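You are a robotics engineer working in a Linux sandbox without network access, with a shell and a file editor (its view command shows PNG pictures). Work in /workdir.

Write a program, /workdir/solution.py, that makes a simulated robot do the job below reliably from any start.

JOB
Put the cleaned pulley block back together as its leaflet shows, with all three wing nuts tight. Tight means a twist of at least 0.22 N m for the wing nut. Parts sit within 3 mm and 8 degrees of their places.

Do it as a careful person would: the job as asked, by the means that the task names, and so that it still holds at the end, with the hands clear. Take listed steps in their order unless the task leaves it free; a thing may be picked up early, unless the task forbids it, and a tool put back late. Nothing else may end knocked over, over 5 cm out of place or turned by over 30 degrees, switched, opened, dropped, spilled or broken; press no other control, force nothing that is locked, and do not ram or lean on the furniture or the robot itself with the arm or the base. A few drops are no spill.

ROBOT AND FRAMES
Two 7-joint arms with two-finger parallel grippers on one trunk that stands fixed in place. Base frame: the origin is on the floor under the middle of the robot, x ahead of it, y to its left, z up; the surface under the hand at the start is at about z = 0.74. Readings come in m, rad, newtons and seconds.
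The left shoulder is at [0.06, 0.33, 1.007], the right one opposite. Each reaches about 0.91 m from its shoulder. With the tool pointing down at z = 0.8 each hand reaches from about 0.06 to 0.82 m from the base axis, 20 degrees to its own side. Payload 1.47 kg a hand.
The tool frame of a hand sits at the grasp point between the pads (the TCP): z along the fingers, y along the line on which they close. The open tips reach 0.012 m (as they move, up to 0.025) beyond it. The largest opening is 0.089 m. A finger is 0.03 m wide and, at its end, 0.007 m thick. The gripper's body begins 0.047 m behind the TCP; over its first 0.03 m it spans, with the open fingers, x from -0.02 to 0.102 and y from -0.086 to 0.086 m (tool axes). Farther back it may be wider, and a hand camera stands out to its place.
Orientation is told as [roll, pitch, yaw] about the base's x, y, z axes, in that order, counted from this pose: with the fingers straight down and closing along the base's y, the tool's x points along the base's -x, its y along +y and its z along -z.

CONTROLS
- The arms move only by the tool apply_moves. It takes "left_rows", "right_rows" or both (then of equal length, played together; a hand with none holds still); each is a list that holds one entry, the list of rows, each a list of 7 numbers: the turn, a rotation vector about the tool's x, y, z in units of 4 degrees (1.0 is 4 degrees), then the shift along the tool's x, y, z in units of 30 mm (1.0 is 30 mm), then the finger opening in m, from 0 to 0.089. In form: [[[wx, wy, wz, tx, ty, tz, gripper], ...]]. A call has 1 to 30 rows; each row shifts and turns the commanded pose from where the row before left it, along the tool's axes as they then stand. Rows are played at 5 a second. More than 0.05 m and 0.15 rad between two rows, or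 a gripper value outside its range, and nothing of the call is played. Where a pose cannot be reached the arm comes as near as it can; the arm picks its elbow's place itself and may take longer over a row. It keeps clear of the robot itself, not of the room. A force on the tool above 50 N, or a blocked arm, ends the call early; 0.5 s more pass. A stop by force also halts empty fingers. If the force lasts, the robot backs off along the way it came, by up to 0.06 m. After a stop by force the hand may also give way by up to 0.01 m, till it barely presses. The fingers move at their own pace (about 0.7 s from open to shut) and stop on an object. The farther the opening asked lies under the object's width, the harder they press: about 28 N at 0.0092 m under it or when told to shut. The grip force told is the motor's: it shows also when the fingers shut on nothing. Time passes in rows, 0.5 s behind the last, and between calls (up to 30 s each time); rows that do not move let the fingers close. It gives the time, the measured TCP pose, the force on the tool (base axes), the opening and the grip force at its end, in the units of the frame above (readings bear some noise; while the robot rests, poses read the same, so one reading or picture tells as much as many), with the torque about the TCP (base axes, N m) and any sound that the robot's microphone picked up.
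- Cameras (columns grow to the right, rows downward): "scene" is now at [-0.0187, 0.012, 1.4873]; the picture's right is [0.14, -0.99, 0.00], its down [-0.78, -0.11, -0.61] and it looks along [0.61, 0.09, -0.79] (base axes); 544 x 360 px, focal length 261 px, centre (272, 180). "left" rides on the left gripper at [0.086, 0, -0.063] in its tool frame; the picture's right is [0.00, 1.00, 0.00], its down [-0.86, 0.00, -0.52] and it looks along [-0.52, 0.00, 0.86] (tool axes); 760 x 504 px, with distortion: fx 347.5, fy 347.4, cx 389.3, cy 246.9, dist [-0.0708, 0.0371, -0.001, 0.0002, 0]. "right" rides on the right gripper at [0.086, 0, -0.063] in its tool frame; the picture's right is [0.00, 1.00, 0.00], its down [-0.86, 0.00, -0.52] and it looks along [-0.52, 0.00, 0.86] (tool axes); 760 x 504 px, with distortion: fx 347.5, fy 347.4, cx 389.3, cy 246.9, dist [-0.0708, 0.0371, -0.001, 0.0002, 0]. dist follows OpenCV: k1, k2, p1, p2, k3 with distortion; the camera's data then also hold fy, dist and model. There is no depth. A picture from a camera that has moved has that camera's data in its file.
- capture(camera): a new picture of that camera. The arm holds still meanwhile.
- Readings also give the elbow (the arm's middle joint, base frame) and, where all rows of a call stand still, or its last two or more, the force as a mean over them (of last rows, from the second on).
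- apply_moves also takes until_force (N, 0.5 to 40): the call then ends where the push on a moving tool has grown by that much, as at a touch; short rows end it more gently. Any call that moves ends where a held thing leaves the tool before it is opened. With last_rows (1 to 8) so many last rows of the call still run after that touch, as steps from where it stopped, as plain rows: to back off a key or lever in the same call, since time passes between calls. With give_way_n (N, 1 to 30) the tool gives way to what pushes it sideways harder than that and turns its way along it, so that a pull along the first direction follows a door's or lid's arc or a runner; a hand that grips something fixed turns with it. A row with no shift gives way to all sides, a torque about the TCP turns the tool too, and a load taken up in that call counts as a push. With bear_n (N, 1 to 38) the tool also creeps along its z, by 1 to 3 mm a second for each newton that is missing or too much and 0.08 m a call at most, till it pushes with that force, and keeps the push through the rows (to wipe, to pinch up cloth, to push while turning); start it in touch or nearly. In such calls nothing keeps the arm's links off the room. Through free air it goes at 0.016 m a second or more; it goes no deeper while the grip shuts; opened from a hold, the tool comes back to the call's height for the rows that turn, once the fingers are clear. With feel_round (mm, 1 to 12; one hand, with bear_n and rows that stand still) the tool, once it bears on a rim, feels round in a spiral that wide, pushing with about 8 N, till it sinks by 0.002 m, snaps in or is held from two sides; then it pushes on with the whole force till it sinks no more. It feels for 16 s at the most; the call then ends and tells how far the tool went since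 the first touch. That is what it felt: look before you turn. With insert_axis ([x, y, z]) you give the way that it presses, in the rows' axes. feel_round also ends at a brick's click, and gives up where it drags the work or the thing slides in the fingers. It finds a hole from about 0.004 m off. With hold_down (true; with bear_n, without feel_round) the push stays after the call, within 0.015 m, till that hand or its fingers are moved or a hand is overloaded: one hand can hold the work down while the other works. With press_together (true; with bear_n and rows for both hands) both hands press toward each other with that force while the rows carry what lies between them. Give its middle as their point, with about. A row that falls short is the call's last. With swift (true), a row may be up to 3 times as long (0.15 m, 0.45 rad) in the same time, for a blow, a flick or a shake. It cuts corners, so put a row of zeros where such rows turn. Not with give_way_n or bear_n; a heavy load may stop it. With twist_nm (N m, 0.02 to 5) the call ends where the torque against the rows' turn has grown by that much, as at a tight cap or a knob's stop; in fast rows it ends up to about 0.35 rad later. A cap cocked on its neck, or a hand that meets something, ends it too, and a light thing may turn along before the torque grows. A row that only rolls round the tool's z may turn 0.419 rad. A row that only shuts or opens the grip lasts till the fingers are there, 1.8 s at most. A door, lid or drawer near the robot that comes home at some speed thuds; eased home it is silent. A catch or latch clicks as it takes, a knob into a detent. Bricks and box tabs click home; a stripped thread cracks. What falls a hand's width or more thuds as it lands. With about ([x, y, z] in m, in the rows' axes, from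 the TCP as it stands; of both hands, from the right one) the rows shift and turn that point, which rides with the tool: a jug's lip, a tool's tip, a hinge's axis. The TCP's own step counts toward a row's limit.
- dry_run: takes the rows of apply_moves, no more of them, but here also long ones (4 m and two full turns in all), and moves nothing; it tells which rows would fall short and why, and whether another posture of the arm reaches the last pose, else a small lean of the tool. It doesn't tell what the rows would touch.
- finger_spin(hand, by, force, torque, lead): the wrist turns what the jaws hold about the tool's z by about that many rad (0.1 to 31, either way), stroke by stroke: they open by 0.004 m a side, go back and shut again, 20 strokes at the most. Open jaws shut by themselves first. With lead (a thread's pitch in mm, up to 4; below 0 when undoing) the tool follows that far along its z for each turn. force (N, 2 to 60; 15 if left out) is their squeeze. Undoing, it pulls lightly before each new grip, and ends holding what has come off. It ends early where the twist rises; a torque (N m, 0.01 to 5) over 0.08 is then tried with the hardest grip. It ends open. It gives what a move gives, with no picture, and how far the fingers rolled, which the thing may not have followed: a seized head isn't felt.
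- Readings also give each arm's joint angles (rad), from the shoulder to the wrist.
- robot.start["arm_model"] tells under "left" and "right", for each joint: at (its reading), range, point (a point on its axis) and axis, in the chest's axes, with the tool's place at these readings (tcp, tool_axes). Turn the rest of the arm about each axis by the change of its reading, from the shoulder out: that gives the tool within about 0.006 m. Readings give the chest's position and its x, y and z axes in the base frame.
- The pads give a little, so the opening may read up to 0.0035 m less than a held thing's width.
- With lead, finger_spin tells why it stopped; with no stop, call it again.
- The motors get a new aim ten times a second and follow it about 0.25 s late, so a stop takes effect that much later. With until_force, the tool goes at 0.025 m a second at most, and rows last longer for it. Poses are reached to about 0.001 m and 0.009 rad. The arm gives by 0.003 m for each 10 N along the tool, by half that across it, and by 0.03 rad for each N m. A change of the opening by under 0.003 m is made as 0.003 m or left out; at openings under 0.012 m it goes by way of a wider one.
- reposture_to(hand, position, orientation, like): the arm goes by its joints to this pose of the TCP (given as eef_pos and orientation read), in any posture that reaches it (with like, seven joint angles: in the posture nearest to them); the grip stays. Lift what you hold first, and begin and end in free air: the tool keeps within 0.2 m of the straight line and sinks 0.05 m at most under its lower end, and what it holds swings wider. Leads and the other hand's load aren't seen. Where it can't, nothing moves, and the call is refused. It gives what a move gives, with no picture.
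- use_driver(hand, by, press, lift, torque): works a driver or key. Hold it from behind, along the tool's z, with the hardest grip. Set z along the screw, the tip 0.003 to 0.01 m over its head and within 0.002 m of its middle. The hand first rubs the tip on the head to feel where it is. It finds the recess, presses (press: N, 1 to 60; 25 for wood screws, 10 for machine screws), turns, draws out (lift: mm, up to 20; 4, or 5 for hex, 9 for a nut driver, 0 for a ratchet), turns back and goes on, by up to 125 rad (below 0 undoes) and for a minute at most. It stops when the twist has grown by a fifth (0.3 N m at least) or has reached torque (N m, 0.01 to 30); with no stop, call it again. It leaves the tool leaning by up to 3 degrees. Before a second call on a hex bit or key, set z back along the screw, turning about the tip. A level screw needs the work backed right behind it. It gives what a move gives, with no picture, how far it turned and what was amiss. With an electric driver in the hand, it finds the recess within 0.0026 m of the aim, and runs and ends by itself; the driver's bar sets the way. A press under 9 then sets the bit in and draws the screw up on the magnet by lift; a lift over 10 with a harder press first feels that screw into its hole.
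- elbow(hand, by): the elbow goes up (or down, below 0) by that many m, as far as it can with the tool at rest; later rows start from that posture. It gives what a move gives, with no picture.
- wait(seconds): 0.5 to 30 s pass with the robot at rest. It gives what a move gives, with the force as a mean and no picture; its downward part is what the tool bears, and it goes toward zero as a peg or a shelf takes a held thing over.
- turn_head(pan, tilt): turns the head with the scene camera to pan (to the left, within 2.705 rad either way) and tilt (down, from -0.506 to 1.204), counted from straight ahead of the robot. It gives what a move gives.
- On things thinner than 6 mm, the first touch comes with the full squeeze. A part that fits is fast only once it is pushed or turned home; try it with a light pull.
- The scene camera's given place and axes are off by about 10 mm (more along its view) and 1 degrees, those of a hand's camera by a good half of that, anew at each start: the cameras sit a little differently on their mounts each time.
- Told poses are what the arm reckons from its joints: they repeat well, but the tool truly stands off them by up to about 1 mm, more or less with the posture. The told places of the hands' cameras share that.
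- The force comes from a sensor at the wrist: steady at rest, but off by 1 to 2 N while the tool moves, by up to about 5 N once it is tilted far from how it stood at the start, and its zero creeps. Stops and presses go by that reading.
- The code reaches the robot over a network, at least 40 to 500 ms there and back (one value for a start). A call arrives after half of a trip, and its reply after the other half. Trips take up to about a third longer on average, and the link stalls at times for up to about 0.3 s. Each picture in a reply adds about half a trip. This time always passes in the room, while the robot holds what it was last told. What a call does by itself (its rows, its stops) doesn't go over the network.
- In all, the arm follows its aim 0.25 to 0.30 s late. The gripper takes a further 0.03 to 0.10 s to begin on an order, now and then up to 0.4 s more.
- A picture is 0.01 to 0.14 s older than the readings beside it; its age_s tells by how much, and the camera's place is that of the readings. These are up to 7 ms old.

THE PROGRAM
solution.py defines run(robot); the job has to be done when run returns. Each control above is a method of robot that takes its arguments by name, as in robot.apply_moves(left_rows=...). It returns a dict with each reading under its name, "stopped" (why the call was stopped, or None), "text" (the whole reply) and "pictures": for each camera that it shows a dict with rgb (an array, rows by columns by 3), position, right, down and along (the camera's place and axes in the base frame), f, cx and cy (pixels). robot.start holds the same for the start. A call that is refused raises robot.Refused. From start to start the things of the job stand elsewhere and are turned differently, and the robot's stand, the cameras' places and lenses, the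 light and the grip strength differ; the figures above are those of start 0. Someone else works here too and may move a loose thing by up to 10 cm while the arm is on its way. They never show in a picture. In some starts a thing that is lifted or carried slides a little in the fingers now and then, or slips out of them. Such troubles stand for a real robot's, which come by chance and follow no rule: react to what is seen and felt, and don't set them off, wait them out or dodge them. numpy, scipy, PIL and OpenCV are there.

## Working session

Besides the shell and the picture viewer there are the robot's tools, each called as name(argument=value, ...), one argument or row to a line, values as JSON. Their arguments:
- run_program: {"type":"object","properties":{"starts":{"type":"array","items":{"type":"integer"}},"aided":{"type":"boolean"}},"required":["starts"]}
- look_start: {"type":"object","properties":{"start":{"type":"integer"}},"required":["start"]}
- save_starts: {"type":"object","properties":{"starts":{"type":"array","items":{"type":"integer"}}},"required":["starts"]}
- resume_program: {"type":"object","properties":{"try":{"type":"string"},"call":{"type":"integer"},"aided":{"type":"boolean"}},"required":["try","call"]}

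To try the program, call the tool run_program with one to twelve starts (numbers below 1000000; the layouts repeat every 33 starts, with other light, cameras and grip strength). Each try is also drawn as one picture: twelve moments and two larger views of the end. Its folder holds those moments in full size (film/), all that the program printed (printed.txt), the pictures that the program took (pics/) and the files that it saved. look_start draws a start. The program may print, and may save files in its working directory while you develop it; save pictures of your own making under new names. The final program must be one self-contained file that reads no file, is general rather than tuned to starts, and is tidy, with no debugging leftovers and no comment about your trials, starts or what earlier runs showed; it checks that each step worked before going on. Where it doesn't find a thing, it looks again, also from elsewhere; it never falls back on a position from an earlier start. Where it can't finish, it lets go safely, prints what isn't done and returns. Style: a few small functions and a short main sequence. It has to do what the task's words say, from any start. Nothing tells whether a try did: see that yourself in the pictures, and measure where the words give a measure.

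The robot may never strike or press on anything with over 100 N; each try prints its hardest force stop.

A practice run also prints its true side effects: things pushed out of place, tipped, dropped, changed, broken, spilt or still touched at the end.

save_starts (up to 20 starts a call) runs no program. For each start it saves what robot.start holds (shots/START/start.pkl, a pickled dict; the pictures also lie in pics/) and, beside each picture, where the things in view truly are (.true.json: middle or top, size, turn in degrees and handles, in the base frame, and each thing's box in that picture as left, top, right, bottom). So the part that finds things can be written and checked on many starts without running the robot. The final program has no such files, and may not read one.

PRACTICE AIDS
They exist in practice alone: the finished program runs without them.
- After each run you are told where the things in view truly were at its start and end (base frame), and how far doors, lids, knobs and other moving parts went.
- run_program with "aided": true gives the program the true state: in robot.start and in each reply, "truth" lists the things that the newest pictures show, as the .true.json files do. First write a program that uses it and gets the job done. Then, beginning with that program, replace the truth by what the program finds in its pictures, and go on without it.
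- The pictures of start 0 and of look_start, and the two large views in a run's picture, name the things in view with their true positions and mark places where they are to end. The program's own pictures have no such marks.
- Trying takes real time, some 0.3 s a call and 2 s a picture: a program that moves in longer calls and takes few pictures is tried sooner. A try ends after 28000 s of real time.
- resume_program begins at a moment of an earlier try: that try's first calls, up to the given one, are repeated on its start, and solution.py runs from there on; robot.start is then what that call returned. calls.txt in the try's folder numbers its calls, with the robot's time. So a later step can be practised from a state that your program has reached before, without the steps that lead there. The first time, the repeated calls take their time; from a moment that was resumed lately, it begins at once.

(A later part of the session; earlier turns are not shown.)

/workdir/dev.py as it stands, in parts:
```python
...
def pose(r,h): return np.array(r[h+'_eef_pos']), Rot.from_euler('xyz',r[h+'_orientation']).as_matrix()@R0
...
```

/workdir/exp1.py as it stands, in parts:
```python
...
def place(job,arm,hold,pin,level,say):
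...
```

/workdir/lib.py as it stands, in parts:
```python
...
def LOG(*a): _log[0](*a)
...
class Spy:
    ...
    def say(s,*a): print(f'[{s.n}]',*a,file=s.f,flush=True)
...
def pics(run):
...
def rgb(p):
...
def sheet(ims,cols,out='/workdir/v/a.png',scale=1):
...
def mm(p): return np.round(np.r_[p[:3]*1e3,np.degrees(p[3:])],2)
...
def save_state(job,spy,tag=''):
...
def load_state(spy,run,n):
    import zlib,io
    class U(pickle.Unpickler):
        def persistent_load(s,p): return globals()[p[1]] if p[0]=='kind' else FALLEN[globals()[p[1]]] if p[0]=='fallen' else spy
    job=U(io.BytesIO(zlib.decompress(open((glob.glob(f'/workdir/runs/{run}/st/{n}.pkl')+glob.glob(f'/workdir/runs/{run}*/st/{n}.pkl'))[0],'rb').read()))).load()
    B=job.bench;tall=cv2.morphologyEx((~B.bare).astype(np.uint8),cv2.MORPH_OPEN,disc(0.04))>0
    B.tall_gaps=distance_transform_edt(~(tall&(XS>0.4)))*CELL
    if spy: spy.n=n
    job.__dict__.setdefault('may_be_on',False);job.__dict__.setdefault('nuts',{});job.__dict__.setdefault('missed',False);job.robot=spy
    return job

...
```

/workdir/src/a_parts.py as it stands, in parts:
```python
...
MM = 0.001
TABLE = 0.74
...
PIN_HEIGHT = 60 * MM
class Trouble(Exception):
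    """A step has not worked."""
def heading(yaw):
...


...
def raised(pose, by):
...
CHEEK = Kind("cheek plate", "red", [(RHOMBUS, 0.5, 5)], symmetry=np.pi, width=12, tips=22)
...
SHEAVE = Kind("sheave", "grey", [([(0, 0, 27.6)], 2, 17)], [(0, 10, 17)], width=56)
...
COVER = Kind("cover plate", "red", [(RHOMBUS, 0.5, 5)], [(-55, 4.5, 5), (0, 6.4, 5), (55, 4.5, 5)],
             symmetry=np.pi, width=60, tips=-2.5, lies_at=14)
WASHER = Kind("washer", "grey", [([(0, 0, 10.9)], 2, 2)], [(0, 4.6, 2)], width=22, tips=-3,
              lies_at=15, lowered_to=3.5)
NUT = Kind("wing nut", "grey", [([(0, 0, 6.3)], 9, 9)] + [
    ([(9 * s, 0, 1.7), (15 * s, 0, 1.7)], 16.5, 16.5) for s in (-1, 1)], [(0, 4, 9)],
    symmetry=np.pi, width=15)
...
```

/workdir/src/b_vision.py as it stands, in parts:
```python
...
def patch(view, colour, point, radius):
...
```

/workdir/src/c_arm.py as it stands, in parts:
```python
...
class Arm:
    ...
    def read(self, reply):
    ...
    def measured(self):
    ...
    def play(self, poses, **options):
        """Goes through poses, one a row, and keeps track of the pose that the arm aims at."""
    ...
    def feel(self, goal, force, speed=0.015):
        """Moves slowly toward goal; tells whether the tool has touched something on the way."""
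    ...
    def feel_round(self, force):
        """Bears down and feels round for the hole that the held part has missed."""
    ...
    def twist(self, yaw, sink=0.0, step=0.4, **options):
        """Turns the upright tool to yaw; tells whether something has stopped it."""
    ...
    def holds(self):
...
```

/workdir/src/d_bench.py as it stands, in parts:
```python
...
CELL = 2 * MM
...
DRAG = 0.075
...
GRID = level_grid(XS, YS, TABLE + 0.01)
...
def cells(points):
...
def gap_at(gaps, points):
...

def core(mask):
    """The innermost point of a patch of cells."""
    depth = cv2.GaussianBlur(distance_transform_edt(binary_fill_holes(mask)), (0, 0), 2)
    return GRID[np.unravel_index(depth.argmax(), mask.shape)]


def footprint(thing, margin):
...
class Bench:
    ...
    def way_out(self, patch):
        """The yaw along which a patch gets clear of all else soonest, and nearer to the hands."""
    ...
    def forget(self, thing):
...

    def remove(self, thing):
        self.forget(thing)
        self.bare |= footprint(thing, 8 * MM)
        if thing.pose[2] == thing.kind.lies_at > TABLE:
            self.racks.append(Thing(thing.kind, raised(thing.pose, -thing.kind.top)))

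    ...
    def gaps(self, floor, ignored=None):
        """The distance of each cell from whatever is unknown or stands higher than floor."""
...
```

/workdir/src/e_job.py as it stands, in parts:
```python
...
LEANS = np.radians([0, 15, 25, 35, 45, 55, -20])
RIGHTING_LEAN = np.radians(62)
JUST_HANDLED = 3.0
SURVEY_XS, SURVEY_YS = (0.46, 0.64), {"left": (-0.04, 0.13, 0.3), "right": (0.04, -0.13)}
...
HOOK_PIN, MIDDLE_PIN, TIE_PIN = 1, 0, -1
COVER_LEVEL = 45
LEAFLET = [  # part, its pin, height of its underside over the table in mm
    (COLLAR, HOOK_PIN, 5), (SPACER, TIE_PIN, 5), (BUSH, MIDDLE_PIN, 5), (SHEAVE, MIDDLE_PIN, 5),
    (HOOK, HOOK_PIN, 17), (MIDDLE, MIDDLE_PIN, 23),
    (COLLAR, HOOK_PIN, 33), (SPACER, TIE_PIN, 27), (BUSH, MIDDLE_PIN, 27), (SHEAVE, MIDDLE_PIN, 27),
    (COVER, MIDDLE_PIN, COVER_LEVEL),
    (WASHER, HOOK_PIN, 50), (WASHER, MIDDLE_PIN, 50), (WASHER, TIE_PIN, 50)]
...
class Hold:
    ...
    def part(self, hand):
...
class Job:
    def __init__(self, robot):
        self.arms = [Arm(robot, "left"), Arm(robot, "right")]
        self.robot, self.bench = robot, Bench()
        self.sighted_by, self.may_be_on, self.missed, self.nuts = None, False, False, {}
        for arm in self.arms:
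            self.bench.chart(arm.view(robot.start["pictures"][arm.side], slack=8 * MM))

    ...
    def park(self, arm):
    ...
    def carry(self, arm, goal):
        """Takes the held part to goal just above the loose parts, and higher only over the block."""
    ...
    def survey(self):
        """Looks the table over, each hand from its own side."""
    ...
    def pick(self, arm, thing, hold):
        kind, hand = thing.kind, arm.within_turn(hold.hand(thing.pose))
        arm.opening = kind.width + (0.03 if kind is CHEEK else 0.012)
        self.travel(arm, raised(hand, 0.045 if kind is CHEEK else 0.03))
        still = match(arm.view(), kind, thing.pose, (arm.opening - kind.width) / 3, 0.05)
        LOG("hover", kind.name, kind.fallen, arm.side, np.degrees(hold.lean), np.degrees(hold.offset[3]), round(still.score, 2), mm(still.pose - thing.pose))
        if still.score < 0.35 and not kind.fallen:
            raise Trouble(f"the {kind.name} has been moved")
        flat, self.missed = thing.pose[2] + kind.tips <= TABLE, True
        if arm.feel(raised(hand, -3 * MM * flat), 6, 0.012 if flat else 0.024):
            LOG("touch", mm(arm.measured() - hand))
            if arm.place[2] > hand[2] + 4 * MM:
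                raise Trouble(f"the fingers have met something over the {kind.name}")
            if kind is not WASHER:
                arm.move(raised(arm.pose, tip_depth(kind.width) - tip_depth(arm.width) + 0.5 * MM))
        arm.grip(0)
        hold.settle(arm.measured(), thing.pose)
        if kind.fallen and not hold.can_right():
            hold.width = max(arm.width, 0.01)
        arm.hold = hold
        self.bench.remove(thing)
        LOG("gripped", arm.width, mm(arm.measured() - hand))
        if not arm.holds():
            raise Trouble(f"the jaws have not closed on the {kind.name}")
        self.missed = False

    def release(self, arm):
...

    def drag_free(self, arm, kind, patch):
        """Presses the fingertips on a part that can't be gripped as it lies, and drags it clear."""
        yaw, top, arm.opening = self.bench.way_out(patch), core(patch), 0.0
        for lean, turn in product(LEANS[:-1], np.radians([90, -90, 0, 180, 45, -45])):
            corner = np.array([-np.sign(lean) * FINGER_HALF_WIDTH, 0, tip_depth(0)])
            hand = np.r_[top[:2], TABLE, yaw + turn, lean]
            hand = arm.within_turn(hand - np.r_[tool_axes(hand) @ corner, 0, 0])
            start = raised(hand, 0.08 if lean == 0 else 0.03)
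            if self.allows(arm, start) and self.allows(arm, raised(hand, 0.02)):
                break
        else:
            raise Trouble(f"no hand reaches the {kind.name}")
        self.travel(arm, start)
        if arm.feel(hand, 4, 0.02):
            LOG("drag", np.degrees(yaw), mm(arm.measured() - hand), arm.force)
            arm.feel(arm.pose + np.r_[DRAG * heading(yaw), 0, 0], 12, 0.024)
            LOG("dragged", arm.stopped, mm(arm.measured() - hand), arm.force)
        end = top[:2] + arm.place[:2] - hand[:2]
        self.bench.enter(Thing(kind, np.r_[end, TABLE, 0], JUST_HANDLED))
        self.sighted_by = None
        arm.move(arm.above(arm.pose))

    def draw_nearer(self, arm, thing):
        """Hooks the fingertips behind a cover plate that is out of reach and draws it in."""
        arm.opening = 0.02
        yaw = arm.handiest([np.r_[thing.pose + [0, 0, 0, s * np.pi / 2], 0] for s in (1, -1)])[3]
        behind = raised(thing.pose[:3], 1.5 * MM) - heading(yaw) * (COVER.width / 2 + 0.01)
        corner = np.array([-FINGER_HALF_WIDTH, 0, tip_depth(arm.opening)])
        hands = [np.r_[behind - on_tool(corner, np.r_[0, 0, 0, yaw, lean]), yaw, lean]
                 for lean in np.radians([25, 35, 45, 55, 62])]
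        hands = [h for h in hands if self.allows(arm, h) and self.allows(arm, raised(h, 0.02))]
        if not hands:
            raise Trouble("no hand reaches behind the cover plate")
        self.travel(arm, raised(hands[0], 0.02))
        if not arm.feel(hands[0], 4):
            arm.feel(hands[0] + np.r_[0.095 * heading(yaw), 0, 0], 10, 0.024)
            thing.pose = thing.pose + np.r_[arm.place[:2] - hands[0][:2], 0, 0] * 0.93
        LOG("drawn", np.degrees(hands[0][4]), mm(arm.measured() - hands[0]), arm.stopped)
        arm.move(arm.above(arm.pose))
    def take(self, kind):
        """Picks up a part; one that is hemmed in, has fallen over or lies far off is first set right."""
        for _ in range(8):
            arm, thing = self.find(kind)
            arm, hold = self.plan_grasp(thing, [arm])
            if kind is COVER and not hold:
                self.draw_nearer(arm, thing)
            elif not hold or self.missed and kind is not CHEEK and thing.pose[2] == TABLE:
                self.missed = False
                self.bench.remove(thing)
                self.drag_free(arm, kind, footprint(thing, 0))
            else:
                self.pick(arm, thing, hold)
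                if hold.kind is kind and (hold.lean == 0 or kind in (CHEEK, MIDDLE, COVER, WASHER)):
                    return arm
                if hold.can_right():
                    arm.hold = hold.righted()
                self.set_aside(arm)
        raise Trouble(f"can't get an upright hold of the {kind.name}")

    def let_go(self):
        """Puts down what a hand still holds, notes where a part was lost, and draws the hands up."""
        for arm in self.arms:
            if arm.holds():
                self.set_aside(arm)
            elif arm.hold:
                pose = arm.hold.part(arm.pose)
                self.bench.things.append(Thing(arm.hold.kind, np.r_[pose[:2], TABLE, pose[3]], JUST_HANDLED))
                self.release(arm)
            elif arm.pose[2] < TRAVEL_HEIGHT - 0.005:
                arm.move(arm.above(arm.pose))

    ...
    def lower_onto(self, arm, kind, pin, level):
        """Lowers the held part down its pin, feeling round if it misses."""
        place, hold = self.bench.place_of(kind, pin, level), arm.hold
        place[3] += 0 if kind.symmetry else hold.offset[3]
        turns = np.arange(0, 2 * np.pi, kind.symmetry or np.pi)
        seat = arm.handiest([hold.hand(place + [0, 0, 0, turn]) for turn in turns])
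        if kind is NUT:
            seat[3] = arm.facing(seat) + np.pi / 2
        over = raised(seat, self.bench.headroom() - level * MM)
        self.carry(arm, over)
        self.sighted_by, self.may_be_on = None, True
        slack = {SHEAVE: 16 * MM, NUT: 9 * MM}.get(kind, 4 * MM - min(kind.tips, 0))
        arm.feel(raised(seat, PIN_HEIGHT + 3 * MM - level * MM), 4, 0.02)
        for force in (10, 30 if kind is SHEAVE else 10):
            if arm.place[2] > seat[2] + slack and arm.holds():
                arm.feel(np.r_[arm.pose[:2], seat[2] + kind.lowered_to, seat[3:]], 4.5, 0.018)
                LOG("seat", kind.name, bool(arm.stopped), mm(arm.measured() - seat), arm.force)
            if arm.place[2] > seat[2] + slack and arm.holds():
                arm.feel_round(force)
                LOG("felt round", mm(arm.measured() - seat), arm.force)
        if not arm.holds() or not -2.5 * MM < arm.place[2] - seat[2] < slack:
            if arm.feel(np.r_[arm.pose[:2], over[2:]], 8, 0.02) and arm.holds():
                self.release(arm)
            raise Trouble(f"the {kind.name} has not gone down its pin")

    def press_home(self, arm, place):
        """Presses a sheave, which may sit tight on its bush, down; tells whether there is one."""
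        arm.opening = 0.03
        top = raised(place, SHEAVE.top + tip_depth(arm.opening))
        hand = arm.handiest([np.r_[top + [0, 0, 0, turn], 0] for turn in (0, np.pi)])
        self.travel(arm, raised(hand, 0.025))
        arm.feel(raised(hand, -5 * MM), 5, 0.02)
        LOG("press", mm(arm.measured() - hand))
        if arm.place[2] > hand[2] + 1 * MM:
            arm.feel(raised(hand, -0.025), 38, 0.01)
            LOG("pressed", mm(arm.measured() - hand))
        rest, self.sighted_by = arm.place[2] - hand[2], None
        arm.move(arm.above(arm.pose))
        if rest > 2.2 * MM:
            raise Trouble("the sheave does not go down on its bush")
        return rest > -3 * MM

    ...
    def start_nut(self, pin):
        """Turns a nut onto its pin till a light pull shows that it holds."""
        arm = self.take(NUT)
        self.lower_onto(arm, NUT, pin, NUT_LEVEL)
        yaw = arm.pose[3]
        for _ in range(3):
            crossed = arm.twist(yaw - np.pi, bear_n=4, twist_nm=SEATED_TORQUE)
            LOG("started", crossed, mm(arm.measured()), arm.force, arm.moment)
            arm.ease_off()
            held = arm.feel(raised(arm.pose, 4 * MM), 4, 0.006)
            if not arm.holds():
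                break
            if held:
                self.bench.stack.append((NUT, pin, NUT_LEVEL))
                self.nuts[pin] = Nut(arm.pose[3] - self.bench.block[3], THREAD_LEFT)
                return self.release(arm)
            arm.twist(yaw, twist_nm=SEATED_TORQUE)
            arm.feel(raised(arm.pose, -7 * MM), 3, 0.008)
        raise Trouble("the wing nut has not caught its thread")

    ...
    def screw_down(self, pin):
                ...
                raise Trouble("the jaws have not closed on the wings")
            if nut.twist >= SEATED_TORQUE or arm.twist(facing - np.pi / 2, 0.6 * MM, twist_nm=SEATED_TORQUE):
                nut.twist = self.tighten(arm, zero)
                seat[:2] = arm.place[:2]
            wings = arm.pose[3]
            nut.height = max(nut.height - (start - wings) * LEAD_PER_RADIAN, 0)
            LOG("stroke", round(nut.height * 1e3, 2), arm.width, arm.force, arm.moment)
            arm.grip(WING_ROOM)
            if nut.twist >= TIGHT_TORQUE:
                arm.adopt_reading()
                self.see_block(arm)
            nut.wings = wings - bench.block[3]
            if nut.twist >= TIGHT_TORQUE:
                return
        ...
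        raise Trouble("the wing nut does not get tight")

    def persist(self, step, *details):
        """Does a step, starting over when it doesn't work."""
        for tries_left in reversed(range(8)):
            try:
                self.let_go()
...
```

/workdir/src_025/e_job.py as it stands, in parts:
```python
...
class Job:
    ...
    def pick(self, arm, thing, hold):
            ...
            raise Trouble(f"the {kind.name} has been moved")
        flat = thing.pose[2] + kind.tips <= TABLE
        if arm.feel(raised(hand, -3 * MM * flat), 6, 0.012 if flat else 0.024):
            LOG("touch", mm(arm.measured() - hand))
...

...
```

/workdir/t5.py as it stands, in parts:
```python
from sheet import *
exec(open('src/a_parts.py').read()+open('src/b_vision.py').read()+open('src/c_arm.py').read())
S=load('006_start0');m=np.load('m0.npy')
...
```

```bash
cd /workdir && cat > ed.py <<'E'
def sub(f,a,b,n=1):
    s=open(f).read(); assert s.count(a)>=1,(f,a); open(f,'w').write(s.replace(a,b) if n==0 else s.replace(a,b,n))
def between(f,a,b,new):
    s=open(f).read(); i=s.index(a); j=s.index(b,i); open(f,'w').write(s[:i]+new+s[j:])
A='src/a_parts.py';B='src/b_vision.py';C='src/c_arm.py';D='src/d_bench.py';E='src/e_job.py'
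E
python - <<'E'
from ed import *
sub(E,"self.may_be_on, self.missed, self.nuts = None, False, False, {}","self.may_be_on, self.misses, self.nuts = None, False, 0, {}")
sub(E,"        flat, self.missed = thing.pose[2] + kind.tips <= TABLE, True\n","        flat = thing.pose[2] + kind.tips <= TABLE\n")
sub(E,"        arm.opening = kind.width + (0.03 if kind is CHEEK else 0.012)\n","        arm.opening = kind.width + (0.03 if kind is CHEEK else 0.012)\n        self.misses += 1\n")
sub(E,'''on the {kind.name}")
        self.missed = False
''','''on the {kind.name}")
        self.misses = 0
''')
sub(E,'''            elif not hold or self.missed and kind is not CHEEK and thing.pose[2] == TABLE:
                self.missed = False
''','''            elif kind is not CHEEK and not self.bench.on_rack(thing) and (not hold or self.misses > 1):
                self.misses = 1
''')
sub(E,'''            if kind is COVER and not hold:
                self.draw_nearer(arm, thing)
''','''            if kind is COVER and not hold and self.bench.on_rack(thing):
                self.draw_nearer(arm, thing)
''')
sub(E,'''            else:
                self.pick(arm, thing, hold)''','''            elif hold:
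                self.pick(arm, thing, hold)''')
sub(D,'''    def remove(self, thing):
        self.forget(thing)
        self.bare |= footprint(thing, 8 * MM)
        if thing.pose[2] == thing.kind.lies_at > TABLE:
''','''    def on_rack(self, thing):
        emptied = sum(rack.kind is thing.kind for rack in self.racks)
        return thing.pose[2] > TABLE and emptied < (3 if thing.kind is WASHER else 1)

    def remove(self, thing):
        self.forget(thing)
        self.bare |= footprint(thing, 8 * MM)
        if self.on_rack(thing):
''')
sub(D,'''def core(mask):
    """The innermost point of a patch of cells."""
    depth = cv2.GaussianBlur(distance_transform_edt(binary_fill_holes(mask)), (0, 0), 2)
    return GRID[np.unravel_index(depth.argmax(), mask.shape)]
''','''def core(patch, room=0.0):
    """A point well inside a patch of cells, where there is as much room as can be."""
    depth = cv2.GaussianBlur(distance_transform_edt(binary_fill_holes(patch)), (0, 0), 1) * CELL
    merit = (depth > MM) * (depth.clip(max=5 * MM) + 0.01 * depth + 1.5 * room)
    return GRID[np.unravel_index(merit.argmax(), patch.shape)]
''')
between(E,'    def drag_free(','        for lean, turn in product(LEANS[:-1]','''    def drag_free(self, arm, kind, patch):
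        """Presses the fingertips on a part that can't be gripped as it lies, and drags it clear."""
        room = sum(self.bench.gaps(TABLE + floor).clip(max=0.015) for floor in (0, 0.055))
        yaw, top, arm.opening = self.bench.way_out(patch), core(patch, room), 0.0
''')
sub(E,'''            LOG("drag", np.degrees(yaw), mm(arm.measured() - hand), arm.force)
            arm.feel(arm.pose + np.r_[DRAG * heading(yaw), 0, 0], 12, 0.024)
''','''            LOG("drag", np.degrees([yaw, lean]), mm(arm.measured() - hand), arm.force)
            shares = np.linspace(-0.3, 1, 30).clip(min=0) ** 1.5
            arm.play(arm.pose + np.outer(shares, np.r_[DRAG * heading(yaw), 0, 0]), bear_n=5)
''')
between(E,'''        self.carry(arm, over)
''','    def press_home','''        self.sighted_by = None
        self.carry(arm, over)
        self.may_be_on = True
        slack, lowest = {SHEAVE: 16 * MM, NUT: 9 * MM}.get(kind, 4 * MM - min(kind.tips, 0)), -2.5 * MM
        arm.feel(raised(seat, PIN_HEIGHT + 3 * MM - level * MM), 4, 0.02)
        for push, bearing in ((4.5, 0), (9, 10), (4.5, 30 if kind is SHEAVE else 10)):
            if arm.place[2] > seat[2] + slack and arm.holds():
                arm.feel(np.r_[arm.pose[:2], seat[2] + kind.lowered_to, seat[3:]], push, 0.018)
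                LOG("seat", kind.name, push, bool(arm.stopped), mm(arm.measured() - seat), arm.force)
            if arm.place[2] > seat[2] + slack and arm.holds() and bearing:
                arm.feel_round(bearing)
                lowest = -9 * MM
                LOG("felt round", mm(arm.measured() - seat), arm.force)
        if not arm.holds() or not lowest < arm.place[2] - seat[2] < slack:
            if arm.feel(np.r_[arm.pose[:2], over[2:]], 8, 0.02) and arm.holds():
                self.release(arm)
            raise Trouble(f"the {kind.name} has not gone down its pin")

''')
sub(E,'''                pose = arm.hold.part(arm.pose)
                self.bench.things.append(''','''                pose = arm.hold.part(arm.pose)
                self.may_be_on |= gap_at(self.bench.gaps(TABLE + 0.055), pose) < 0.025
                self.bench.things.append(''')
sub(E,"reversed(range(8))","reversed(range(12))")
s=open('lib.py').read().replace("setdefault('missed',False)","setdefault('misses',0)");open('lib.py','w').write(s)
E
./rng 026_start115 340 346 | cut -c1-200; for s in 101 102 106 109 115; do ./lg 026_start$s | grep 'STATE' | sed -e 's/STATE //' -e 's/ t .*//' | tr '\n' ' '; echo; done
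```

```text
[340]  r 13  [0.4264, -0.058, 0.7982] [0.1, -19.9, -60.2] F [0.1, -0.1, 0.6] w 0.0276 0.0 q [0.41, 0.32, 0.37, 2.19, -0.62, 0.84, -0.87] t 723.7 
[341] hover spacer True right -20.0 0.0 0.72 [-2.4  3.6  0.   0. ]
[342]  r 7 {'until_force': 6} [0.4267, -0.0583, 0.7688] [0.1, -19.9, -60.2] F [0.3, -0.2, 0.4] w 0.0276 0.0 q [0.43, 0.39, 0.34, 2.19, -0.68, 0.79, -0.81] t 725.8 
[343]  r 2  [0.427, -0.058, 0.769] [0.0, -19.9, -60.2] F [-1.1, -0.8, 2.9] w 0.0156 28.3 q [0.43, 0.39, 0.34, 2.19, -0.68, 0.79, -0.81] t 727.0 
[343] gripped 0.0156 [-0.1   0.28  0.68 -0.09  0.12]
[344]  r 16  [0.4273, -0.0585, 0.8469] [0.1, -20.2, -60.1] F [0.0, -0.2, 0.3] w 0.0 22.8 q [0.39, 0.21, 0.4, 2.17, -0.53, 0.94, -0.96] t 728.5 STOP4 the held thing left the tool; the commanded 
[344] TROUBLE the right arm has not got where it was sent
[345]  r 2  [0.427, -0.0583, 0.8469] [0.1, -20.3, -60.1] F [0.4, 0.0, 0.2] w 0.0081 0.1 q [0.39, 0.21, 0.4, 2.17, -0.53, 0.94, -0.96] t 729.7 
[346]  r 5  [0.4273, -0.0583, 0.8605] [0.1, -20.3, -60.1] F [0.2, -0.2, 0.1] w 0.0081 0.1 q [0.39, 0.18, 0.4, 2.16, -0.51, 0.97, -0.98] t 731.3 

[71] block [81] dropped [112] collar [123] dropped [152] spacer [160] dropped [194] bush [213] sheave [224] dropped 
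[68] block [80] dropped [120] collar [128] dropped [147] spacer [155] dropped [170] bush [186] sheave [205] hook [216] dropped [238] middle plate [253] collar [264] dropped 
[67] block [78] dropped [97] collar [113] spacer [121] dropped [140] bush [156] sheave [175] hook [191] middle plate [199] dropped [224] collar [235] dropped [272] spacer [283] dropped [314] bush [322] dropped [351] sheave [374] cover plate [387] washer [403] washer [411] dropped [438] washer [569] dropped [614] nut [625] dropped [660] nut [672] dropped [692] nut 
[76] block [93] collar [105] dropped [124] spacer [141] bush [167] sheave [177] dropped [203] hook [215] dropped 
[70] block [85] collar [104] spacer [112] dropped [144] bush [166] sheave [183] hook [194] dropped [215] middle plate [223] dropped [251] collar [263] dropped [377] spacer [393] bush [410] sheave [421] dropped 
```

```bash
cd /workdir && cat >> lib.py <<'E'

def resumed(spy):
    """dev: the saved state that belongs to the moment at which this try begins"""
    import re
    t=spy.start['time_s']
    if t==0: return None
    for f in sorted(glob.glob('/workdir/runs/*/log.txt'))[::-1]:
        txt=open(f).read()
        for n,tt in re.findall(r'\[(\d+)\] STATE .* t ([\d.]+)',txt):
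            if abs(float(tt)-t)<3:
                job=load_state(spy,f.split('/')[-2],int(n))
                if all(np.linalg.norm(a.place-spy.start[a.side+'_eef_pos'])<0.003 for a in job.arms):
                    spy.say('resumed',f,n);return job
    raise Exception('no state')
def flow(job,spy,steps=99,screw=False):
    B=job.bench
    try:
        if not B.stack:
            job.survey();job.persist(job.set_up_block);save_state(job,spy,'block')
        for step in LEAFLET[len(B.stack)-2:][:steps]:
            job.persist(job.fit,*step);save_state(job,spy,step[0].name);steps-=1
        for pin in (HOOK_PIN,MIDDLE_PIN,TIE_PIN):
            if steps>0 and pin not in job.nuts:
                job.persist(job.start_nut,pin);save_state(job,spy,'nut');steps-=1
            if screw: job.persist(job.screw_down,pin);save_state(job,spy,'tight')
        if screw:
            for pin in (HOOK_PIN,MIDDLE_PIN,TIE_PIN): job.persist(job.screw_down,pin)
            print([(round(n.twist,2),round(n.height*1e3,1)) for n in job.nuts.values()])
        print('done',len(B.stack))
    except Trouble as t:
        print('FAILED',t,len(B.stack));job.let_go()
    for a in job.arms: job.park(a)
E
cat > solution.py <<'E'
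import sys; sys.path.insert(0,'/workdir')
from lib import *
def run(robot):
    spy=Spy(robot);job=resumed(spy);job.sighted_by=None
    flow(job,spy,1)
E
sed -i 's/reversed(range(12))/reversed(range(TRIES))/; s/^JUST_HANDLED = 3.0/JUST_HANDLED = 3.0\nTRIES = 12/' src/e_job.py; sed -i 's/    flow(job,spy,1)/    import lib;lib.TRIES=4;flow(job,spy,1)/' solution.py; python -c "import solution"; cat > ev <<'E'
#!/bin/bash
./lg $1 | grep -e INJ -e TROU -e STATE -e drag -e 'put down' -e 'felt' -e 'rummage.*(' -e 'press' | grep -v -e 'STATE dropped' -e 'TROUBLE injected' | sed -e 's/np.int64//' -e 's/  */ /g' | cut -c1-${2:-130}
E
chmod +x ev
```

```text
(no output)
```

resume_program(
  try="026_start102",
  call=264,
)

```text
start 102: the program ran to its end; ended at 1021 s after 179 calls; force stops 0; side effects: none; picture: runs/027_start102/film.png
truly, at the start (base frame, m): red pinned cheek plate middle [0.528, 0.038, 0.77], turned 134.0 degrees; grooved sheave middle [0.679, 0.265, 0.748], turned -115.0 degrees; brass bush middle [0.513, 0.311, 0.749], turned -78.0 degrees; tall black spacer middle [0.708, 0.184, 0.749], turned 66.0 degrees; short silver collar middle [0.563, -0.084, 0.746], turned -28.0 degrees; grooved sheave middle [0.413, 0.17, 0.748], turned -180.0 degrees; brass bush middle [0.638, 0.09, 0.749], turned 99.0 degrees; tall black spacer middle [0.601, 0.165, 0.749], turned -13.0 degrees; short silver collar middle [0.627, 0.05, 0.746], turned 50.0 degrees; yellow hook middle [0.68, 0.409, 0.748], turned 44.0 degrees; grey middle plate middle [0.624, -0.285, 0.756], turned -95.0 degrees; red cover plate middle [0.715, -0.281, 0.756], turned -95.0 degrees; wide washer middle [0.7, 0.117, 0.756], turned -78.0 degrees; wide washer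 middle [0.711, 0.063, 0.756], turned -78.0 degrees; wide washer middle [0.723, 0.009, 0.756], turned -78.0 degrees; wing nut middle [0.426, -0.045, 0.749], turned 140.0 degrees
truly, at the end (base frame, m): red pinned cheek plate middle [0.437, 0.033, 0.77], turned -179.0 degrees; grooved sheave middle [0.679, 0.265, 0.748], turned -115.0 degrees; brass bush middle [0.513, 0.311, 0.749], turned -78.0 degrees; tall black spacer middle [0.382, 0.032, 0.776], turned -73.0 degrees; short silver collar middle [0.492, 0.033, 0.78], turned -58.0 degrees; grooved sheave middle [0.437, 0.032, 0.753], turned -149.0 degrees; short silver collar middle [0.492, 0.033, 0.751], turned -135.0 degrees; yellow hook middle [0.525, 0.033, 0.764], turned -178.0 degrees; grey middle plate middle [0.405, 0.032, 0.765], turned -179.0 degrees; red cover plate middle [0.715, -0.281, 0.756], turned -95.0 degrees; wing nut middle [0.426, -0.045, 0.749], turned 140.0 degrees; rusty size seventeen socket middle [0.515, -0.42, 0.754], turned -90.0 degrees; rusty size twenty-four socket middle [0.515, -0.485, 0.758], turned -90.0 degrees; rusty size fourteen socket middle [0.515, -0.55, 0.753], turned -90.0 degrees; rusty size nineteen socket middle [0.58, -0.42, 0.755], turned -90.0 degrees; rusty size twelve socket middle [0.58, -0.485, 0.752], turned -90.0 degrees
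done 10
```

resume_program(
  try="026_start109",
  call=215,
)

```text
start 109: the program ran to its end; ended at 634 s after 71 calls; force stops 0; side effects: none; picture: runs/028_start109/film.png
truly, at the start (base frame, m): red pinned cheek plate middle [0.533, -0.142, 0.77], turned -106.0 degrees; grooved sheave middle [0.399, 0.139, 0.748], turned 170.0 degrees; brass bush middle [0.555, -0.017, 0.749], turned 27.0 degrees; tall black spacer middle [0.526, 0.151, 0.749], turned 14.0 degrees; short silver collar middle [0.634, -0.116, 0.746], turned -165.0 degrees; grooved sheave middle [0.533, 0.287, 0.748], turned -177.0 degrees; brass bush middle [0.738, 0.138, 0.749], turned 71.0 degrees; tall black spacer middle [0.59, 0.136, 0.749], turned -10.0 degrees; short silver collar middle [0.423, -0.242, 0.746], turned -90.0 degrees; yellow hook middle [0.681, 0.192, 0.748], turned 98.0 degrees; grey middle plate middle [0.669, -0.283, 0.756], turned -116.0 degrees; red cover plate middle [0.755, -0.311, 0.756], turned -116.0 degrees; wide washer middle [0.674, 0.075, 0.756], turned -96.0 degrees; wide washer middle [0.669, 0.02, 0.756], turned -96.0 degrees; wide washer middle [0.664, -0.034, 0.756], turned -96.0 degrees; wing nut middle [0.436, -0.064, 0.749], turned -68.0 degrees
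truly, at the end (base frame, m): red pinned cheek plate middle [0.368, -0.002, 0.77], turned 161.0 degrees; grooved sheave middle [0.367, -0.003, 0.753], turned -179.0 degrees; brass bush middle [0.368, -0.003, 0.754], turned -25.0 degrees; tall black spacer middle [0.42, -0.02, 0.754], turned 67.0 degrees; short silver collar middle [0.316, 0.015, 0.751], turned 161.0 degrees; grooved sheave middle [0.533, 0.287, 0.748], turned -177.0 degrees; brass bush middle [0.738, 0.138, 0.749], turned 71.0 degrees; tall black spacer middle [0.59, 0.136, 0.749], turned -10.0 degrees; short silver collar middle [0.423, -0.242, 0.746], turned -90.0 degrees; yellow hook middle [0.284, 0.026, 0.764], turned -17.0 degrees; grey middle plate middle [0.553, -0.017, 0.744], turned 40.0 degrees; red cover plate middle [0.755, -0.311, 0.756], turned -116.0 degrees; wing nut middle [0.569, -0.053, 0.747], turned 15.0 degrees; wing nut middle [0.514, 0.029, 0.749], turned -142.0 degrees; wing nut middle [0.373, -0.103, 0.749], turned 80.0 degrees; rusty size seventeen socket middle [0.515, -0.47, 0.754], turned -90.0 degrees
FAILED the fingers have met something over the middle plate 7
```

resume_program(
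  try="026_start115",
  call=421,
)

```text
start 115: the program ran to its end; ended at 1107 s after 89 calls; force stops 0; side effects: none; picture: runs/029_start115/film.png
truly, at the start (base frame, m): red pinned cheek plate middle [0.534, 0.011, 0.77], turned -95.0 degrees; grooved sheave middle [0.378, 0.255, 0.748], turned -157.0 degrees; brass bush middle [0.7, 0.403, 0.749], turned -38.0 degrees; tall black spacer middle [0.59, 0.268, 0.749], turned -166.0 degrees; short silver collar middle [0.461, -0.011, 0.746], turned 44.0 degrees; grooved sheave middle [0.366, 0.069, 0.748], turned 32.0 degrees; brass bush middle [0.683, 0.31, 0.749], turned 97.0 degrees; tall black spacer middle [0.632, 0.105, 0.749], turned 125.0 degrees; short silver collar middle [0.521, -0.134, 0.746], turned 75.0 degrees; yellow hook middle [0.506, 0.453, 0.748], turned 5.0 degrees; grey middle plate middle [0.609, -0.189, 0.756], turned -65.0 degrees; red cover plate middle [0.685, -0.139, 0.756], turned -65.0 degrees; wide washer middle [0.727, 0.173, 0.756], turned -94.0 degrees; wide washer middle [0.723, 0.118, 0.756], turned -94.0 degrees; wide washer middle [0.72, 0.063, 0.756], turned -94.0 degrees; wing nut middle [0.484, -0.143, 0.749], turned -87.0 degrees
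truly, at the end (base frame, m): red pinned cheek plate middle [0.537, 0.023, 0.77], turned -82.0 degrees; brass bush middle [0.537, 0.023, 0.776], turned -120.0 degrees; grooved sheave middle [0.537, 0.022, 0.753], turned -4.0 degrees; yellow hook middle [0.525, 0.111, 0.763], turned -81.0 degrees; grey middle plate middle [0.541, -0.008, 0.765], turned -82.0 degrees; red cover plate middle [0.537, 0.023, 0.788], turned -82.0 degrees; wide washer middle [0.727, 0.173, 0.756], turned -94.0 degrees; wide washer middle [0.723, 0.118, 0.756], turned -94.0 degrees; wide washer middle [0.72, 0.063, 0.756], turned -94.0 degrees; wing nut middle [0.697, 0.005, 0.749], turned 179.0 degrees; wing nut middle [0.404, -0.023, 0.749], turned -75.0 degrees; rusty size twenty-four socket middle [0.515, -0.435, 0.758], turned -90.0 degrees; rusty size fourteen socket middle [0.515, -0.5, 0.753], turned -90.0 degrees; rusty size seventeen socket middle [0.515, -0.37, 0.754], turned -90.0 degrees; rusty size twelve socket middle [0.58, -0.435, 0.752], turned -90.0 degrees; rusty size twenty-two socket middle [0.58, -0.5, 0.756], turned -90.0 degrees
done 13
```

resume_program(
  try="026_start106",
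  call=438,
)

```text
start 106: the program ran to its end; ended at 1092 s after 50 calls; force stops 0; side effects: none; picture: runs/030_start106/film.png
truly, at the start (base frame, m): red pinned cheek plate middle [0.584, 0.023, 0.77], turned -93.0 degrees; grooved sheave middle [0.451, 0.014, 0.748], turned 52.0 degrees; brass bush middle [0.525, 0.152, 0.749], turned -93.0 degrees; tall black spacer middle [0.571, 0.346, 0.749], turned 176.0 degrees; short silver collar middle [0.372, -0.191, 0.746], turned 16.0 degrees; grooved sheave middle [0.5, -0.122, 0.748], turned -77.0 degrees; brass bush middle [0.587, -0.115, 0.749], turned -1.0 degrees; tall black spacer middle [0.655, 0.274, 0.749], turned 158.0 degrees; short silver collar middle [0.448, -0.207, 0.746], turned -39.0 degrees; yellow hook middle [0.556, 0.237, 0.748], turned -77.0 degrees; grey middle plate middle [0.731, -0.231, 0.756], turned -89.0 degrees; red cover plate middle [0.821, -0.216, 0.756], turned -89.0 degrees; wide washer middle [0.699, 0.09, 0.756], turned -99.0 degrees; wide washer middle [0.69, 0.036, 0.756], turned -99.0 degrees; wide washer middle [0.682, -0.019, 0.756], turned -99.0 degrees; wing nut middle [0.7, 0.15, 0.749], turned -92.0 degrees
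truly, at the end (base frame, m): red pinned cheek plate middle [0.354, -0.004, 0.77], turned -94.0 degrees; grooved sheave middle [0.354, -0.004, 0.753], turned 3.0 degrees; brass bush middle [0.354, -0.004, 0.754], turned -141.0 degrees; tall black spacer middle [0.351, -0.059, 0.754], turned 82.0 degrees; short silver collar middle [0.358, 0.051, 0.78], turned 162.0 degrees; grooved sheave middle [0.355, -0.004, 0.775], turned 72.0 degrees; brass bush middle [0.355, -0.004, 0.776], turned -13.0 degrees; tall black spacer middle [0.351, -0.059, 0.776], turned -49.0 degrees; short silver collar middle [0.358, 0.051, 0.751], turned 37.0 degrees; yellow hook middle [0.361, 0.084, 0.764], turned -93.0 degrees; grey middle plate middle [0.353, -0.035, 0.765], turned -94.0 degrees; red cover plate middle [0.355, -0.004, 0.788], turned -94.0 degrees; wide washer middle [0.351, -0.059, 0.791], turned -102.0 degrees; wide washer middle [0.354, -0.004, 0.792], turned -176.0 degrees; wide washer middle [0.358, 0.051, 0.792], turned -20.0 degrees; wing nut middle [0.7, 0.15, 0.749], turned -92.0 degrees
done 17
```

```bash
cd /workdir; for r in 027 028 029 030; do echo == $r; ./ev $r; done; ./lg 028 | grep -e hover -e touch -e gripped | cut -c1-100; python - <<'E'
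from lib import *
P=pics('028');ims=[rgb(p).copy() for p in P[-12:]][::2];sheet(ims,3,scale=0.6)
E
```

```text
== 027
[296] rummage spacer [382.34 29.83 740. ] ((248), array([438., -8., 750.]))
[298] rummage spacer [438. -8. 750.] ((272), array([444., -4., 750.]))
[300] rummage spacer [444. -4. 750.] ((272), array([444., -4., 750.]))
[302] drag [315. 0.] [ 0.93 -0.13 14.96 0.21 0.11] [-0.3 -0.4 0.7]
[303] dragged None [ 53.33 -52.83 -0.54 0.32 0. ] [-2.3 2.1 6.2]
[339] rummage spacer [499.33 -64.83 740. ] ((980), array([458., 0., 750.]))
[341] rummage spacer [458. 0. 750.] ((736), array([458., 2., 750.]))
[343] rummage spacer [458. 2. 750.] ((744), array([456., -2., 750.]))
[345] drag [285. 0.] [ 0.08 0.26 14.95 0.01 0.11] [-0.4 -0.6 1.1]
[346] dragged None [ 19.68 -70.84 -0.55 0.13 0. ] [-0.9 2.5 4.7]
[380] rummage spacer [477.68 -80.84 740. ] ((844), array([454., 0., 750.]))
[382] rummage spacer [454. 0. 750.] ((588), array([456., 0., 750.]))
[384] rummage spacer [456. 0. 750.] ((608), array([454., 0., 750.]))
[386] drag [300. 0.] [ 0.31 -0.23 15.15 -0.23 0.17] [-0.3 -0.8 0.9]
[387] dragged None [ 37.51 -64.13 -0.55 -0.23 0.11] [-2.3 1.9 5.2]
[405] put down spacer True [510. -61.75 739.9 80.27]
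[422] put down spacer True [ 489.4 -102.23 739.63 32.19]
[442] STATE spacer t 1015.2
== 028
[240] TROUBLE the middle plate has been moved
[250] TROUBLE the middle plate has been moved
[255] drag [30. 0.] [ 0.53 0.02 10.4 -0.14 0.23] [-0.5 -0.3 1.2]
[256] dragged None [65.03 37.42 8.2 -0.14 0.29] [-1.8 -0.9 4.9]
[269] TROUBLE the fingers have met something over the middle plate
[274] drag [0. 0.] [-0.48 -0.37 8.96 0.01 -0.11] [0.3 0.2 1.3]
[275] dragged None [74.52 0.23 6.36 0.01 0. ] [-2.4 0.1 5. ]
[284] TROUBLE the fingers have met something over the middle plate
== 029
[435] TROUBLE the jaws have not closed on the cover plate
[448] TROUBLE the jaws have not closed on the cover plate
[458] drag [150. 0.] [-0.42 -0.38 4.57 0.19 0. ] [-0.8 -0.4 3. ]
[459] dragged None [-62.32 36.82 4.57 0.08 0.06] [ 3.2 -2.3 6.8]
[484] felt round [-1.03 4.13 14.6 0.33 0.11] [-0.3 -1.5 3.3]
[487] felt round [-1.03 1.83 14.2 0.33 -0.17] [1.6 0.8 2.4]
[488] TROUBLE the cover plate has not gone down its pin
[491] put down cover plate True [408.99 102.23 740.1 -37.8 ]
[509] STATE cover plate t 1102.6
== 030
[444] drag [180. 25.] [ 0.07 0.44 10.07 -0.09 -0.02] [0.5 0. 0.3]
[445] dragged None [-65.63 1.14 2.57 -0.32 0.78] [ 0.7 -1.1 6.7]
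[457] put down wing nut True [470.12 -68.77 740.3 -12.33]
[470] put down wing nut True [470.21 -68.77 748.82 32.53]
[487] STATE nut t 1085.9
[240] hover middle plate False right 0.0 180.0 0.17 [-2.  -2.   0.  -3.7]
[250] hover middle plate False right 0.0 180.0 0.19 [ 2.  -2.   0.  -3.7]
[268] hover middle plate False right 0.0 180.0 0.9 [-2. -2.  0.  0.]
[269] touch [ 0.79 -0.85 13.23 -0.05  0.  ]
[283] hover middle plate False right 0.0 180.0 0.97 [-2.  0.  0.  0.]
[284] touch [-0.21  0.46 12.8  -0.    0.  ]
```

View /workdir/v/a.png

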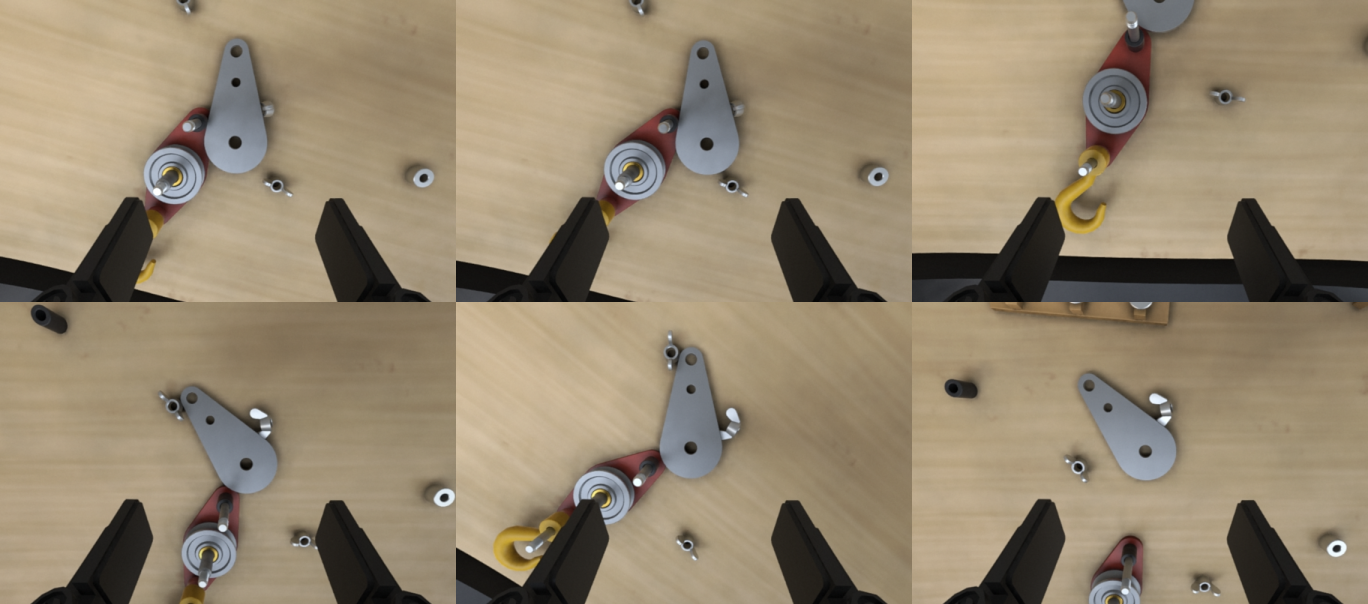

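```bash
cd /workdir && cat > src/f_main.py <<'E'


def run(robot):
    job = Job(robot)
    steps = [("look the table over", job.survey), ("set up the cheek plate", job.set_up_block)]
    steps += [(f"put on the {entry[0].name}", job.fit, *entry) for entry in LEAFLET]
    for pin, name in PIN_NAMES.items():
        steps += [(f"start the wing nut on the {name} pin", job.start_nut, pin),
                  (f"tighten the wing nut on the {name} pin", job.screw_down, pin)]
    steps += [(f"retighten the wing nut on the {name} pin", job.screw_down, pin)
              for pin, name in PIN_NAMES.items()]
    try:
        while steps:
            job.persist(*steps[0][1:])
            steps.pop(0)
        print("The pulley block is together and its three wing nuts are tight.")
    except (Trouble, robot.Refused) as trouble:
        print(f"Stopped: {trouble}. Not done: {'; '.join(step[0] for step in steps)}.")
    job.withdraw()
E
python - <<'E'
from ed import *
sub(E,"COVER_LEVEL = 45\n",'PIN_NAMES = {HOOK_PIN: "hook", MIDDLE_PIN: "middle", TIE_PIN: "tie"}\nCOVER_LEVEL = 45\n')
s=open(E).read()
s+='''
    def withdraw(self):
        """Lets go of everything and takes the hands clear."""
        with suppress(Trouble, self.robot.Refused):
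            self.let_go()
        for arm in self.arms:
            with suppress(Trouble, self.robot.Refused):
                self.park(arm)
'''
open(E,'w').write(s)
sub(E,"            crossed = arm.twist(","            arm.twist(")
sub(E,'LOG("started", crossed,','LOG("started", arm.stopped,')
sub(E,'''            if nut.twist >= TIGHT_TORQUE:
                return
''','''            if nut.twist >= TIGHT_TORQUE:
                return
''')
E
cat > build.py <<'E'
"""assembles the final program from src/"""
import glob,re,sys,ast
t=''.join(open(f).read() for f in sorted(glob.glob('/workdir/src/*.py')))
t=''.join(l for l in t.splitlines(True) if not l.lstrip().startswith('LOG('))
ast.parse(t);assert 'LOG' not in t and 'mm(' not in t
open(sys.argv[1] if len(sys.argv)>1 else '/workdir/solution.py','w').write(t)
print(len(t.splitlines()),'lines; longest',max(map(len,t.splitlines())))
E
cat > dev_full.py <<'E'
import sys; sys.path.insert(0,'/workdir')
import lib
from lib import *
def run(robot):
    spy=Spy(robot);persist=Job.persist
    def saving(job,step,*d):
        persist(job,step,*d);save_state(job,spy,step.__name__+' '+' '.join(getattr(x,'name',str(x)) for x in d))
        if step.__name__=='screw_down': LOG('NUTS',[(round(float(n.twist),2),round(float(n.height)*1e3,1)) for n in job.nuts.values()])
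    Job.persist=saving
    lib.run(spy)
E
python build.py /tmp/final.py && cp dev_full.py solution.py && python -c "import solution"
```

```text
1321 lines; longest 109
```

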